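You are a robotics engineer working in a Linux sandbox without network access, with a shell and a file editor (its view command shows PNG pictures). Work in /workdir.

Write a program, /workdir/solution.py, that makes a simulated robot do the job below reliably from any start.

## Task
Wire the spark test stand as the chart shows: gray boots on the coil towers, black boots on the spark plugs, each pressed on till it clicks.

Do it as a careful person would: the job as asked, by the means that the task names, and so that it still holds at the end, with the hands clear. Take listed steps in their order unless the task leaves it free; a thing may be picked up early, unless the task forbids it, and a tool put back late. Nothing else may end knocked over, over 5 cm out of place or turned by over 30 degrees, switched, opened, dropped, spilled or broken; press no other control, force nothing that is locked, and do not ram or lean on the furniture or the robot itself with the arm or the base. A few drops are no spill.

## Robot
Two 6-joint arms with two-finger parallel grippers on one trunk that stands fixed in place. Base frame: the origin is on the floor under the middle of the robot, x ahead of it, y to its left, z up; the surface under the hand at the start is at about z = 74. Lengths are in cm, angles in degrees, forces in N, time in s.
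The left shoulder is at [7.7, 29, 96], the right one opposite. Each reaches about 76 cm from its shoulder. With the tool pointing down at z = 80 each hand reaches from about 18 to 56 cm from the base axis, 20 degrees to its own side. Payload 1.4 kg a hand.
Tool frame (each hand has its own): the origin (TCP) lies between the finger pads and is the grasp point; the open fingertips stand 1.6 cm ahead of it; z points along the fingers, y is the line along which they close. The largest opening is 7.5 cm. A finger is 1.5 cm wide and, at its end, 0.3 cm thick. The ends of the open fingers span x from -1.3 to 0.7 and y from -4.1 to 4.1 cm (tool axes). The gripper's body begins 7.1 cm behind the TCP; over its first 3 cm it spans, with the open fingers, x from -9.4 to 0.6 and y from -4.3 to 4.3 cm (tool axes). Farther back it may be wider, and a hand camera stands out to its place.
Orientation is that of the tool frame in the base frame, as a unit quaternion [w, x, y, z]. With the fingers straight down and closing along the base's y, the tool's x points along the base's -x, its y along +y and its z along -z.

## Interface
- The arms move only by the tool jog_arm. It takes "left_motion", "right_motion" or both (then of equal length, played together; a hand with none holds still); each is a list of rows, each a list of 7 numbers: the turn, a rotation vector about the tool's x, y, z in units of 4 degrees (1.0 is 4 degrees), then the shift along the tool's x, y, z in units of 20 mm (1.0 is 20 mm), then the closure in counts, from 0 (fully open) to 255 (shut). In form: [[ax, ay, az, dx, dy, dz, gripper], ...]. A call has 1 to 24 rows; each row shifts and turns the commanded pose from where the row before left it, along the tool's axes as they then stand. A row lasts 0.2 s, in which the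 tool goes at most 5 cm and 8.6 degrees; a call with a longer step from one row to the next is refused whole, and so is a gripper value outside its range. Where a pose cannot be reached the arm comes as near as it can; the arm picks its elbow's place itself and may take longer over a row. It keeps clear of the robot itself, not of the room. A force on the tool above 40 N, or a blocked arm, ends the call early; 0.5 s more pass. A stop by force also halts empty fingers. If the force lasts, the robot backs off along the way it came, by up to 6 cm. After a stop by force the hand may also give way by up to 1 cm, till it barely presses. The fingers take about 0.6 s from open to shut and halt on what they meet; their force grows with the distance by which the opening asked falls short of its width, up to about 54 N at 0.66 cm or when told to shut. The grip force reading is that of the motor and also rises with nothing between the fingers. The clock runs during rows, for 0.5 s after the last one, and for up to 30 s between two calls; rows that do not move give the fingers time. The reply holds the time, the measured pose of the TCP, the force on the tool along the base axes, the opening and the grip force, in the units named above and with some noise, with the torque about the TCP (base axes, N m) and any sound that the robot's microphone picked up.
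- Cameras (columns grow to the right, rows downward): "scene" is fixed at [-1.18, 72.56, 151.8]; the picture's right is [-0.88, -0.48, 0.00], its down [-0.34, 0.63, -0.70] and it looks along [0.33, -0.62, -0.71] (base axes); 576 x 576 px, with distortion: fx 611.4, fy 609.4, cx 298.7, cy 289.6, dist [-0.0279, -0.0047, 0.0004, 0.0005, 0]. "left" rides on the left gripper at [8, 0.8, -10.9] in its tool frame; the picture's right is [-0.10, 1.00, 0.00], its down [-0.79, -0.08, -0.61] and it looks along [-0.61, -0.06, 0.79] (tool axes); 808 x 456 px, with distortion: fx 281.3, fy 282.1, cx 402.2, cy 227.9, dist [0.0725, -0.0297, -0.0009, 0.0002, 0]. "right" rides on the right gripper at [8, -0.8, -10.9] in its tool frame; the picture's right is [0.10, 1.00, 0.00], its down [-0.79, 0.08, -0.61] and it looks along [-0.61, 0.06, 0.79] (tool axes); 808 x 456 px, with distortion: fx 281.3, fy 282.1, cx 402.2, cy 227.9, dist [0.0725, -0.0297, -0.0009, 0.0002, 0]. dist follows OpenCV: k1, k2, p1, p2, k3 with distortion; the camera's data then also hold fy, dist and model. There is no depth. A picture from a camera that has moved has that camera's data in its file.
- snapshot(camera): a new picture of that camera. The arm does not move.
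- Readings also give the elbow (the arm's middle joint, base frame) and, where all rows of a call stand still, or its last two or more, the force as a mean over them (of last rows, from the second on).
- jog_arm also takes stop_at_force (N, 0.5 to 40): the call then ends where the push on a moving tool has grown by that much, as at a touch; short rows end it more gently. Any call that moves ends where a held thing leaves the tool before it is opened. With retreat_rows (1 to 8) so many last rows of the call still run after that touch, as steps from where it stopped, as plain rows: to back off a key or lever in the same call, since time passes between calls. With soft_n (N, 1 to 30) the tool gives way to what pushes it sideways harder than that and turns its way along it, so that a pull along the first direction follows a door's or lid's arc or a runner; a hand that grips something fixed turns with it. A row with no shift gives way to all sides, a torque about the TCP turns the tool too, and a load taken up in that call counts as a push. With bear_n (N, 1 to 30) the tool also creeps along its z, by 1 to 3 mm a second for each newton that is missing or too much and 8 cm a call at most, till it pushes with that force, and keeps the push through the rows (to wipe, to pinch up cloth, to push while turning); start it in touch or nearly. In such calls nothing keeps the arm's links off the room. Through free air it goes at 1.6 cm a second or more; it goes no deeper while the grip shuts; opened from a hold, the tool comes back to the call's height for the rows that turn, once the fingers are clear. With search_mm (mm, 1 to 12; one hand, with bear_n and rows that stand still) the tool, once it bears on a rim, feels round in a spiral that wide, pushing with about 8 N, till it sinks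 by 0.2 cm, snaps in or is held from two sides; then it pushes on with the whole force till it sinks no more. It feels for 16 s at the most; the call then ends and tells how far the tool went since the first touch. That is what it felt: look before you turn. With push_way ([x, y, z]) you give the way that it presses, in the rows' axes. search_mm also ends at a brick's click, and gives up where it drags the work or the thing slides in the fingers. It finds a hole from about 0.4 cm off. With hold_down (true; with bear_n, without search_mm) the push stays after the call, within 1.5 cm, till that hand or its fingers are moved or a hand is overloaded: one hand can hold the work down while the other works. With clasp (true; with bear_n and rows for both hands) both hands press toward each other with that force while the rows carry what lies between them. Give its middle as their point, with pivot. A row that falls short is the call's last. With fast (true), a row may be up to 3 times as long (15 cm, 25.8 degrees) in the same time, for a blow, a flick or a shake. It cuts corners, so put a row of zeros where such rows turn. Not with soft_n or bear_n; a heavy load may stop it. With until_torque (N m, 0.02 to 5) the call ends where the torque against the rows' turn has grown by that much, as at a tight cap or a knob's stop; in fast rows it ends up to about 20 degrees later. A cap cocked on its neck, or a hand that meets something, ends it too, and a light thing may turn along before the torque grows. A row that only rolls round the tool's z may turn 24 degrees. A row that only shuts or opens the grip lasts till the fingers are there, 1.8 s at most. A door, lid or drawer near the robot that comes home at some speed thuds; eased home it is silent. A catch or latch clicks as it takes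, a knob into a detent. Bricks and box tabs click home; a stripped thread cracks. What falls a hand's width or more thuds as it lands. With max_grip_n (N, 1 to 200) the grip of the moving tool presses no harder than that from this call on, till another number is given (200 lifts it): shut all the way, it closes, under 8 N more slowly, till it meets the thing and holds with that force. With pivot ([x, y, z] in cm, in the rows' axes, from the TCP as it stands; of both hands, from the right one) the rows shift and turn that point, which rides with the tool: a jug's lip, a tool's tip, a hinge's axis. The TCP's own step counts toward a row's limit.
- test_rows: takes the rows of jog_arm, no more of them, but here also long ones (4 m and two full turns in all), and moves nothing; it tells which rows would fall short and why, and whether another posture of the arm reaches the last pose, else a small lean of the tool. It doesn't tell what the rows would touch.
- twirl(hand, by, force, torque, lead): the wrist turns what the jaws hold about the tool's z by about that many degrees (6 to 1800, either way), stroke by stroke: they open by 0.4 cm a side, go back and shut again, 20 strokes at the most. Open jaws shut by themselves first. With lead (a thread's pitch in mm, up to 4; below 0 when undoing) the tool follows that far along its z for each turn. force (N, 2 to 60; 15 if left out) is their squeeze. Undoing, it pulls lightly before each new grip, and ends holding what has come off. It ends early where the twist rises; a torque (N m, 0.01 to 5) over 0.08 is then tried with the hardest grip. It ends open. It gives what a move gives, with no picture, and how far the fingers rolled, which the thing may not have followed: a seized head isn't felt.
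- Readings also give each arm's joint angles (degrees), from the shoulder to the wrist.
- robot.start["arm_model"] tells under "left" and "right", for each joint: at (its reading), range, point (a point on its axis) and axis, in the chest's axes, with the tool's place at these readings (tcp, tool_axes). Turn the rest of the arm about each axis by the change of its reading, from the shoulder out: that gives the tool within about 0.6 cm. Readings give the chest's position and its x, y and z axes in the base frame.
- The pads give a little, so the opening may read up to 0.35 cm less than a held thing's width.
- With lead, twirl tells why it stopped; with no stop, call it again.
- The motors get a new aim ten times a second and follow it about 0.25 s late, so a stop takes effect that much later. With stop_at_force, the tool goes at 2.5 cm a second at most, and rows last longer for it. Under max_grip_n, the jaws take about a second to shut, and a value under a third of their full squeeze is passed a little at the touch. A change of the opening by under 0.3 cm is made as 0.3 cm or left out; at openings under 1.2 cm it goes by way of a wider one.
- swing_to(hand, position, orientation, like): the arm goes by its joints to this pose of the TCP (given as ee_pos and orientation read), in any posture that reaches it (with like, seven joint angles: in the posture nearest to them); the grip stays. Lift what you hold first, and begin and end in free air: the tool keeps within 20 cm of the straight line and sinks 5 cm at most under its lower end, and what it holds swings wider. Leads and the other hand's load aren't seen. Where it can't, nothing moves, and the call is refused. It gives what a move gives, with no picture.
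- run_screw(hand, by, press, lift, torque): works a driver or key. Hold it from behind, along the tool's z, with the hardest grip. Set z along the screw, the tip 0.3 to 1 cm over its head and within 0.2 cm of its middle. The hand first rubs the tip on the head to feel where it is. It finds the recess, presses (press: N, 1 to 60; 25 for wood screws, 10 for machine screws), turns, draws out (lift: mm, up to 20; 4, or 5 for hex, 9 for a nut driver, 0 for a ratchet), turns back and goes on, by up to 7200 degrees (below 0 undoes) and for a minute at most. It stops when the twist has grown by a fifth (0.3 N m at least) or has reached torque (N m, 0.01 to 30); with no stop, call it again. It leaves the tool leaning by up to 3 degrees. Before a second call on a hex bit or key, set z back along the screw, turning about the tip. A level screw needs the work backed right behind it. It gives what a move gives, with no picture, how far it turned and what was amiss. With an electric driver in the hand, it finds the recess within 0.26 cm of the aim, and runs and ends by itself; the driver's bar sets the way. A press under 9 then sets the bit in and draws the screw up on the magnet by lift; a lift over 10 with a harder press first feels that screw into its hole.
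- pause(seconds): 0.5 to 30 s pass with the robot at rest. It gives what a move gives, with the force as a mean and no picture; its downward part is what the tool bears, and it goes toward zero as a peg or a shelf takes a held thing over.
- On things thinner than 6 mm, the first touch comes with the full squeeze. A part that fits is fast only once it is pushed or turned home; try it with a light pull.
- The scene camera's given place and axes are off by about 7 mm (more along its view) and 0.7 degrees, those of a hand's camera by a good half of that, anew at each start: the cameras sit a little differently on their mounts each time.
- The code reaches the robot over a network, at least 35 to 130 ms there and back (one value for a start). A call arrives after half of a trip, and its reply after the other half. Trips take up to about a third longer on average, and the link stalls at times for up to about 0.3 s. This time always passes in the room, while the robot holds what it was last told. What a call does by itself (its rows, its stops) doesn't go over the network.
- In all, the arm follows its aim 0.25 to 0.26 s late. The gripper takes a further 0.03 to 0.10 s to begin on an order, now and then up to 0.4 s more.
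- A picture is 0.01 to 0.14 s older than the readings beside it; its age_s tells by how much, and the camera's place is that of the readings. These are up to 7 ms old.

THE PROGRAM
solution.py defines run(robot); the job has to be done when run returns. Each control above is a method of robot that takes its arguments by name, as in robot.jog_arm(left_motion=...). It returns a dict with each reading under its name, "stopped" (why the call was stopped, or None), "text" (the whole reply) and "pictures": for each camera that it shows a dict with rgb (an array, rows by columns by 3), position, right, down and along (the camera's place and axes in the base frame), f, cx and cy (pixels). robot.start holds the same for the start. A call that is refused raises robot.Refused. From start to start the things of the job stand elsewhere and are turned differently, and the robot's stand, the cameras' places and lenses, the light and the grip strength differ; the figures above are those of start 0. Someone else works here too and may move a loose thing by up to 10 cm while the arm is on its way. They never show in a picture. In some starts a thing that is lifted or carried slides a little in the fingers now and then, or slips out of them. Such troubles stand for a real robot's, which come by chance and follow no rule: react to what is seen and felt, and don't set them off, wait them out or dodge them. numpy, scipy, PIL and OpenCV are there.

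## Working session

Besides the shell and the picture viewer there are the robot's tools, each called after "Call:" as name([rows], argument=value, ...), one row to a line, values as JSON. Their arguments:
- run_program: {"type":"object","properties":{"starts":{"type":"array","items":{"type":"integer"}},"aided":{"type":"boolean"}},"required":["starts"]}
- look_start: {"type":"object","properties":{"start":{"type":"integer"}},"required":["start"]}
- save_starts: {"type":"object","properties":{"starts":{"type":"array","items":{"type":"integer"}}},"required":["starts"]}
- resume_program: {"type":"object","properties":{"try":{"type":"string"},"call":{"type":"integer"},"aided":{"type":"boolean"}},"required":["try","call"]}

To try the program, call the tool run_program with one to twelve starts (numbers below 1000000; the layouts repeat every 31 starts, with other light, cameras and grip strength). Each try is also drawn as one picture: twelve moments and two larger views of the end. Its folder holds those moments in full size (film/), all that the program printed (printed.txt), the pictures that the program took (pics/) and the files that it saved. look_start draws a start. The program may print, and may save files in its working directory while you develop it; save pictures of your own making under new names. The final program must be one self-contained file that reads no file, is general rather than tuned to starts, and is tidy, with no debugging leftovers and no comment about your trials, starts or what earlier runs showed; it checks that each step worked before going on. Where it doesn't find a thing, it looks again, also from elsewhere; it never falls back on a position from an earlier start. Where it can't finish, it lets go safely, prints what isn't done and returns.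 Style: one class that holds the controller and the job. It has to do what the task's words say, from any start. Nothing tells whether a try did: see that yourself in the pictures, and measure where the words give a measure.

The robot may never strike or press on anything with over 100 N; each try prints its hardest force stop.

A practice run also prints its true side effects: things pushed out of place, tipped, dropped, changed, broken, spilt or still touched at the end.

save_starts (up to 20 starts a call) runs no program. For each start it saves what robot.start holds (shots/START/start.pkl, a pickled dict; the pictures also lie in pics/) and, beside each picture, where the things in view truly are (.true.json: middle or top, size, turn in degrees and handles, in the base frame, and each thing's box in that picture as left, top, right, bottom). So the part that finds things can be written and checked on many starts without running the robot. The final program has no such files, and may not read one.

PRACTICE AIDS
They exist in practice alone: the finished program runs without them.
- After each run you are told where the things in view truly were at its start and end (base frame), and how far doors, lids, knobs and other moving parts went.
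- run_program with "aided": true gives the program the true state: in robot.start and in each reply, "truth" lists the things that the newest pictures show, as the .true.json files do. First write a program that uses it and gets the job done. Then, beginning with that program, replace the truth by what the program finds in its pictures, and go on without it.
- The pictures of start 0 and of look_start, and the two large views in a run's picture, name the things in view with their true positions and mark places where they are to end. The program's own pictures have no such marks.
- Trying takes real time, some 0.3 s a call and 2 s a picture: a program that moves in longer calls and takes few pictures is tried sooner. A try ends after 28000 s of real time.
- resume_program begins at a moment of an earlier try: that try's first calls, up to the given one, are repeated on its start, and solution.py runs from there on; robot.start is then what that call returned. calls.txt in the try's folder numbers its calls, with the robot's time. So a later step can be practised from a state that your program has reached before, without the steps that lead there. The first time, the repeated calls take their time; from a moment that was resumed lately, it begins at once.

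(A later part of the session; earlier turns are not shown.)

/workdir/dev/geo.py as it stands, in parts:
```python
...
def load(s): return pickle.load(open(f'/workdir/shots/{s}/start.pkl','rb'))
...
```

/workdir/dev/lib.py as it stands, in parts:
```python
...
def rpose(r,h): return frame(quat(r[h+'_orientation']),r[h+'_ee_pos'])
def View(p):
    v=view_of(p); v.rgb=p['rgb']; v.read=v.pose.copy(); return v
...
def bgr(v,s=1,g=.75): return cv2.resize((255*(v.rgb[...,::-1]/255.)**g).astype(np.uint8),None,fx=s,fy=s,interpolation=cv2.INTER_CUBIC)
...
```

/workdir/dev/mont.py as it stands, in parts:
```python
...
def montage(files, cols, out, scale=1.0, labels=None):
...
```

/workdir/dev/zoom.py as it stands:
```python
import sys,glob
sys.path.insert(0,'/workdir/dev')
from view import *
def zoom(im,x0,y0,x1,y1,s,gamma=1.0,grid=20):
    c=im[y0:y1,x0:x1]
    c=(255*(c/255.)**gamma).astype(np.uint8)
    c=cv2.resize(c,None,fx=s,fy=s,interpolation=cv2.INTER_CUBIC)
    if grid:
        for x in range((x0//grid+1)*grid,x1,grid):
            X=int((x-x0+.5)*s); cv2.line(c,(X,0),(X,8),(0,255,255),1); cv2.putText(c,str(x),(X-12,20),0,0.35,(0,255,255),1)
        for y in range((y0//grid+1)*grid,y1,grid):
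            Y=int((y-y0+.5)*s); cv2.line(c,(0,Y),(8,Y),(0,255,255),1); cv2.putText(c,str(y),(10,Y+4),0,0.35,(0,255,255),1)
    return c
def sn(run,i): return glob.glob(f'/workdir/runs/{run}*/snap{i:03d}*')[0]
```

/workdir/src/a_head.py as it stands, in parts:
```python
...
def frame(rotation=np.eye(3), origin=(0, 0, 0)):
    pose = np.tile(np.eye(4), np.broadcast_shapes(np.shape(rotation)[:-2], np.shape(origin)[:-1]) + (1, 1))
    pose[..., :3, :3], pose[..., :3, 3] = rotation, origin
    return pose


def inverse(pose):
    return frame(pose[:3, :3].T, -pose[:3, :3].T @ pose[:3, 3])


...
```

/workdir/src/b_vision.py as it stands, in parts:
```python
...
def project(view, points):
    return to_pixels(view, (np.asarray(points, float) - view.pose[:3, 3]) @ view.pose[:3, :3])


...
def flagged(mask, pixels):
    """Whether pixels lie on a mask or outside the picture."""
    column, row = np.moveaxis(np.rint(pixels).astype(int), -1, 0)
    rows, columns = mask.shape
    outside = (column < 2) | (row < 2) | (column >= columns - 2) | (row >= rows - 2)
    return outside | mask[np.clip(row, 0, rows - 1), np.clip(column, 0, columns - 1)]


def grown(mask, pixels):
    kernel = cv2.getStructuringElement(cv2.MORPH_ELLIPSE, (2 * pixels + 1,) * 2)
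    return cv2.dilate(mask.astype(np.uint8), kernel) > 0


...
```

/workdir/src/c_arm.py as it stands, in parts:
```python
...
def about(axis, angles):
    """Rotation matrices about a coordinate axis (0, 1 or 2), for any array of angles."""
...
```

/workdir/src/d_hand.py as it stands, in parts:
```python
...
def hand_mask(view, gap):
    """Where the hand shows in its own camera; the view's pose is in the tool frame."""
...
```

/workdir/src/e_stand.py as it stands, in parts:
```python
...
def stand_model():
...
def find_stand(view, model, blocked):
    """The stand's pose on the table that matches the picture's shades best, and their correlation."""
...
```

```bash
cd /workdir; python dev/lg.py 17 2 0-8 hbsvo | sed 's/| est-true \[[^]]*\]/|/' | cut -c1-260
```

```text
== op 0 D->D c10 t18 real 26
   loose g[8.58 27.62 0.98] yaw-116 up-1 m1.04; b[12.21 25.17 0.78] yaw-117 up-1 m1.04; b[21.31 14.74 0.75] yaw-103 up-3 m1.04; g[-6.52 24.86 1.01] yaw-91 up-0 m1.04; b[-1.99 24.41 0.78] yaw-90 up-2 m1.04; b[-6.88 12.23 0.79] yaw-93 up-1 m1.04; g[17.26 16.31 1
   boot g[-6.48 24.83 1.06] yaw-89 up-0 m1.04 | up -0.4 tilt 91
# NOTE lead D, post D: the boot slipped out
   loose g[8.55 27.62 0.99] yaw-117 up-1 m1.04; b[21.34 14.76 0.76] yaw-104 up-3 m1.04; b[-2 24.15 0.78] yaw-86 up-2 m1.04; b[-6.17 12.84 0.92] yaw-90 up1 m1.04; b[12.18 25.18 0.76] yaw-117 up-2 m1.04; g[17.4 16.32 1.05] yaw-104 up2 m1.04; g[-6.47 24.31 1.06] 
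# NOTE lead D, post D: the boot isn't where it was seen
   loose g[-6.67 24.32 1] yaw-87 up-0 m1.04; g[8.53 27.63 0.99] yaw-116 up-1 m1.04; b[21.34 14.77 0.77] yaw-104 up-2 m1.04; b[-2.02 24.15 0.78] yaw-86 up-1 m1.04; b[-6.16 12.9 0.95] yaw-90 up1 m1.04; b[12.2 25.16 0.76] yaw-117 up-2 m1.04; g[17.24 16.32 1.14] y
   boot g[-6.63 24.27 1.03] yaw-87 up-0 m1.04 | up -0.1 tilt 91
   held slip 1.7 grip [2.18 -0.03 0.94] y0 l-0 p15 mouth [-7.05 22.36 4.89] | up -1.7 tilt 91
   held slip 0.2 grip [2.16 -0.03 0.94] y0 l-0 p14 mouth [-2.31 1.93 3.6] | up 0.5 tilt 92
   held slip 0.3 grip [2.17 -0.04 0.94] y0 l-0 p14 mouth [-0.72 1.98 3.62] | up 0.1 tilt 92
     slide D 3.2 -0.08/0(-0.1,0.2) 0.25/3 0.39/-1 0.56/6 0.69/4 0.80/6(0.2,0.0) 0.86/2 1.21/4 1.31/10 1.37/10 1.46/11 1.52/15 1.62/12 1.75/16(0.2,0.0) SNAP 2.18/20(0.2,0.1) 1.69/4(0.2,-0.0)
   seen D g[-0.46 2.01 3.77] yaw-0 up-0 m1.04 mouth [1.64 0 0.01]
== op 1 D->3 c81 t118 real 226
   loose b[-5.45 18.63 0.79] yaw43 up-2 m1.04
   boot b[-5.47 18.55 0.9] yaw43 up-2 m1.04 | up -1.8 tilt 90
   held slip 3.2 grip [2.76 0.03 0.86] y-0 l0 p14 mouth [-3.47 20.36 4.41] | up -2.6 tilt 90
!! call 95 None ['heard: thud, thud, thud']
   held slip 1.1 grip [2.73 0.05 0.85] y-1 l0 p14 mouth [4.44 5.98 13.17] | up -0.3 tilt 92
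   held slip 0.3 grip [2.73 0.06 0.85] y-1 l0 p13 mouth [5.35 5.94 10.38] | up 0.4 tilt 93
     slide 3 1.9 0.03/0 0.40/3 0.70/4 0.83/-1 0.89/6 0.96/2 1.04/1 1.12/9 1.19/3 1.73/2 1.78/16 1.90/16 1.63/5
   seen 3 b[4.98 6.09 10.33] yaw-1 up-1 m1.02 mouth [1.66 0.07 -0.05]
== op 2 E->E c117 t157 real 308
   loose b[3.18 -27.26 0.74] yaw128 up-2 m1.04; g[-9.17 -19.95 0.96] yaw104 up-2 m1.04; b[-4.96 -18.43 0.81] yaw104 up-1 m1.04; g[0.52 -29.54 0.94] yaw122 up-2 m1.04; b[13.76 -23.36 0.77] yaw78 up-1 m1.04; g[9.41 -22.67 1.11] yaw77 up3 m1.03; b[18.92 -15.54 0.
   boot g[-9.13 -19.91 1.05] yaw104 up0 m1.04 | up 0.0 tilt 90
   held slip 3.4 grip [1.99 -0.02 0.79] y0 l-0 p23 mouth [-9.93 -17.93 4.93] | up -0.9 tilt 90
   held slip 0.2 grip [1.95 -0.02 0.77] y0 l-0 p22 mouth [-1.97 -2.36 3.67] | up 0.9 tilt 92
   held slip 0.2 grip [1.95 -0.03 0.77] y0 l-0 p21 mouth [-0.67 -1.9 3.79] | up 0.2 tilt 90
     slide E 3.2 -0.10/3 0.24/6 0.49/4 0.63/5 0.71/6 0.77/1 0.89/4 1.29/8 1.37/11 1.47/12 1.51/7 1.60/18 1.71/10 1.84/17(-0.2,0.1) SNAP 2.29/16(-0.2,0.1) 1.80/-3
   seen E g[-0.42 -2.02 3.78] yaw1 up-1 m1.04 mouth [1.68 0 -0.01]
== op 3 E->4 c157 t214 real 413
   loose b[-5.54 -13.85 0.78] yaw-42 up-2 m1.04; g[9.5 -22.71 1.03] yaw75 up-0 m1.02; b[13.87 -23.36 0.65] yaw72 up-5 m0.99
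   boot b[-5.58 -13.79 0.89] yaw-42 up-2 m1.04 | up -2.1 tilt 90
   held slip 1.5 grip [3.01 -0.03 0.89] y0 l-0 p9 mouth [-3.75 -15.5 4.65] | up -2.1 tilt 90
   held slip 0.9 grip [3.03 -0.03 0.89] y0 l-0 p9 mouth [4.61 0.53 12.72] | up 0.3 tilt 92
   held slip 0.1 grip [3.04 -0.03 0.89] y0 l-0 p9 mouth [5.11 2.17 10.23] | up -0.3 tilt 92
   held slip 0.0 grip [3.04 -0.03 0.89] y0 l-0 p9 mouth [5.3 1.94 10.36] | up -0.0 tilt 92
     slide 4 3.2 -0.06/-0 0.24/6 0.48/2 0.59/6 0.82/4 0.89/3 1.00/9 1.11/-0 1.17/12 1.70/11 1.78/14 1.88/20 1.96/4(-0.2,-0.0) 2.06/18(-0.2,-0.0) 2.20/23(-0.3,-0.1) SNAP 2.77/4(-0.3,0.0) 2.16/2
   seen 4 b[5.55 2 10.31] yaw1 up-1 m1.04 mouth [2.24 0.04 -0.09]
== op 4 F->F c201 t264 real 515
   loose b[13.73 -23.37 0.76] yaw77 up-2 m1.04; b[18.91 -15.53 0.87] yaw84 up0 m1.04; b[3.2 -27.27 0.72] yaw128 up-2 m1.04; g[9.29 -22.67 1.08] yaw79 up2 m1.04; g[0.72 -29.51 1.08] yaw122 up1 m0.96; g[15.01 -15.74 1.07] yaw77 up1 m0.91
   boot g[9.44 -22.76 1.04] yaw77 up-1 m1.04 | up -0.5 tilt 92
   held slip 3.7 grip [1.97 -0.02 0.86] y0 l-0 p27 mouth [9.77 -20.82 4.86] | up 0.4 tilt 84
   held slip 0.3 grip [1.98 -0.03 0.86] y0 l-0 p27 mouth [-2.23 -6.04 3.76] | up -0.7 tilt 90
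   held slip 0.2 grip [1.98 -0.03 0.86] y0 l-0 p27 mouth [-0.69 -5.92 3.83] | up 0.1 tilt 90
     slide F 3.2 -0.08/2 0.27/2 0.33/5 0.51/7 0.61/8 0.70/8 1.11/7 1.20/10 1.27/12 1.34/14 1.42/12 1.50/14 SNAP 1.91/13 1.57/5
   seen F g[-0.5 -6 3.81] yaw1 up0 m1.04 mouth [1.6 0.02 0.05]
== op 5 F->5 c240 t315 real 606
   loose b[-4.77 -17.16 0.55] yaw-43 up-7 m0.82; g[7.83 9.22 0.88] yaw-53 up-2 m0.69; g[-6.93 -27.62 1.05] yaw101 up2 m0.61
   boot b[-4.59 -16.85 0.91] yaw-36 up-2 m1.04 | up -2.0 tilt 95
   held slip 1.3 grip [2.88 -0.02 1.14] y0 l-0 p17 mouth [-2.46 -18.42 4.6] | up -2.5 tilt 95
   held slip 1.0 grip [2.88 -0.02 1.14] y0 l-0 p15 mouth [4.55 -2.3 13.33] | up 1.4 tilt 91
   held slip 0.6 grip [2.86 -0.03 1.14] y0 l-0 p15 mouth [5.22 -1.96 10.28] | up -0.0 tilt 91
     slide 5 1.9 -0.17/5 0.25/5 0.58/6 0.74/5 0.86/6 0.96/8 1.06/-2 1.14/4 1.70/10 1.77/12 1.83/11 1.91/14 1.61/-4
   seen 5 b[5.02 -2.03 10.29] yaw2 up-2 m1.04 mouth [1.7 0.04 -0.13]
== op 6 G->G c276 t358 real 681
   loose b[-8.8 -27.18 0.82] yaw83 up-1 m1.04; b[18.01 -17.99 0.91] yaw59 up1 m1.04; g[-6.47 -27.56 1.22] yaw95 up5 m1.03; g[14.08 -16.13 0.96] yaw59 up-0 m0.93
   boot g[-6.6 -27.27 1.02] yaw92 up7 m1.04 | up 7.2 tilt 97
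   held slip 3.5 grip [1.95 -0.04 0.98] y0 l-0 p24 mouth [-6.9 -25.69 5.09] | up 6.5 tilt 97
   held slip 0.2 grip [1.89 -0.04 0.96] y0 l-0 p21 mouth [-2.3 -9.94 3.77] | up 2.2 tilt 90
   held slip 0.5 grip [1.91 -0.03 0.97] y0 l-0 p21 mouth [-0.73 -9.88 3.8] | up -0.1 tilt 88
     slide G 3.2 -0.21/2 0.28/3 0.62/6 0.72/3 0.80/5 0.92/3 1.00/7 1.13/5 1.23/8 1.55/5 1.71/10 1.82/11 1.91/13 2.03/13 2.16/11 2.42/12 SNAP 2.65/20 2.06/5
   seen G g[-0.39 -10 3.75] yaw0 up-2 m1.04 mouth [1.71 0.02 -0.07]
== op 7 G->6 c318 t411 real 783
   loose b[-2.79 -12.14 0.81] yaw-44 up-1 m0.98; g[15.11 -17.13 0.79] yaw35 up-5 m0.70
   loose g[15.08 -17 0.85] yaw38 up-3 m0.95; b[18.22 -18.05 0.64] yaw51 up-5 m0.93; b[-2.81 -12.12 0.82] yaw-43 up-1 m0.91
   loose b[-2.81 -12.17 0.88] yaw-44 up-0 m0.94
   loose g[14.94 -16.92 0.84] yaw37 up-4 m0.79; g[18.16 -18.97 0.95] yaw36 up-2 m0.61
# NOTE lead G, post 6: the black boot wasn't found
   loose b[-2.8 -12.15 0.83] yaw-43 up-1 m0.98; g[5.97 9.89 0.96] yaw74 up-0 m0.69
   loose g[14.78 -16.64 1] yaw49 up-1 m0.92; b[-2.82 -12.12 0.82] yaw-43 up-1 m0.91; b[18.1 -17.92 0.78] yaw54 up-2 m0.88
   loose b[-2.82 -12.2 0.91] yaw-44 up0 m0.93
   loose g[15 -16.97 0.94] yaw36 up-2 m0.88
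# NOTE lead G, post 6: the black boot wasn't found
   loose b[-2.79 -12.15 0.82] yaw-43 up-1 m0.98; g[7.5 4.75 0.99] yaw-64 up-1 m0.65
   loose b[18.11 -17.93 0.79] yaw54 up-2 m0.91; b[-2.82 -12.14 0.83] yaw-43 up-1 m0.91; g[14.79 -16.67 1.02] yaw48 up-1 m0.88
   loose b[-2.78 -12.13 0.78] yaw-44 up0 m0.95
   loose g[15.01 -17.05 0.86] yaw34 up-4 m0.81
# NOTE lead G, post 6: the black boot wasn't found
RuntimeError: lead G isn't on 6
== end 488.8 892.479590177536
```

View /workdir/runs/017_start2/film.png

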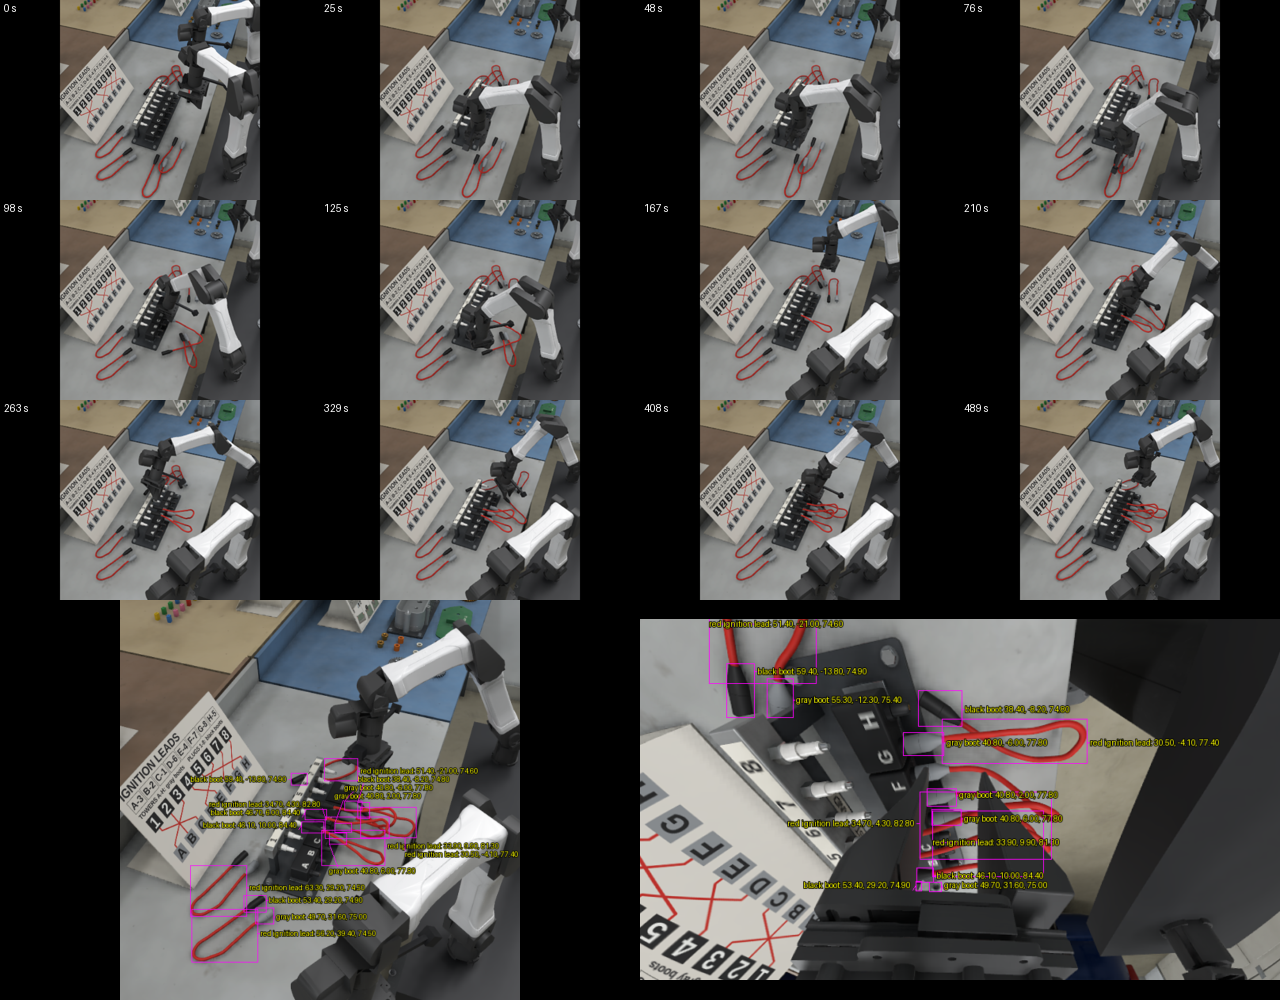

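```bash
cd /workdir/dev; cat > t24.py <<'E'
from lib import *
S=pickle.load(open('stands.pkl','rb')); m=stand_model(); k=3.3
xs,ys=np.arange(34,-22,-1/k),np.arange(56,-56,-1/k); P=np.stack([*np.meshgrid(xs,ys,indexing='ij'),np.full((len(xs),len(ys)),.4)],-1)
ims=[]
for s in range(31):
    st=pickle.load(open(f'/workdir/shots/{s}/start.pkl','rb')); out=np.zeros(P.shape,np.uint8); best=np.full(P.shape[:2],1e9)
    for h in ('scene','left','right'):
        v=View(st['pictures'][h]); T=frame(about(2,S[s][3]),S[s][:3]); bl=np.zeros(v.light.shape,bool)
        if h!='scene':
            pose=v.pose; v.pose=inverse(rpose(st,h))@pose; bl=grown(hand_mask(v,7.5),8); v.pose=pose
            T2,q=find_stand(v,m,bl|v.red)
            if q>.6: T=T2
        v.pose=inverse(T)@v.pose; px=project(v,P); d=np.linalg.norm(P-v.pose[:3,3],axis=-1)*(0.55 if h=='scene' else 1)
        d[flagged(bl,px)]=1e9
        if h=='scene': d[P[...,1]<12]=1e8
        c=cv2.remap(bgr(v),px[...,0].astype(np.float32),px[...,1].astype(np.float32),cv2.INTER_LINEAR); u=d<best; out[u]=c[u]; best[u]=d[u]
    r=int((34-(16-S[s][0]))*k); cv2.line(out,(0,r),(30,r),(255,0,255),2)
    ims.append(out)
montage(ims[:16],4,'/workdir/dev/z.png',1,list(range(16))); montage(ims[16:],4,'/workdir/dev/z2.png',1,list(range(16,31)))
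E
python t24.py
```

```text
(no output)
```

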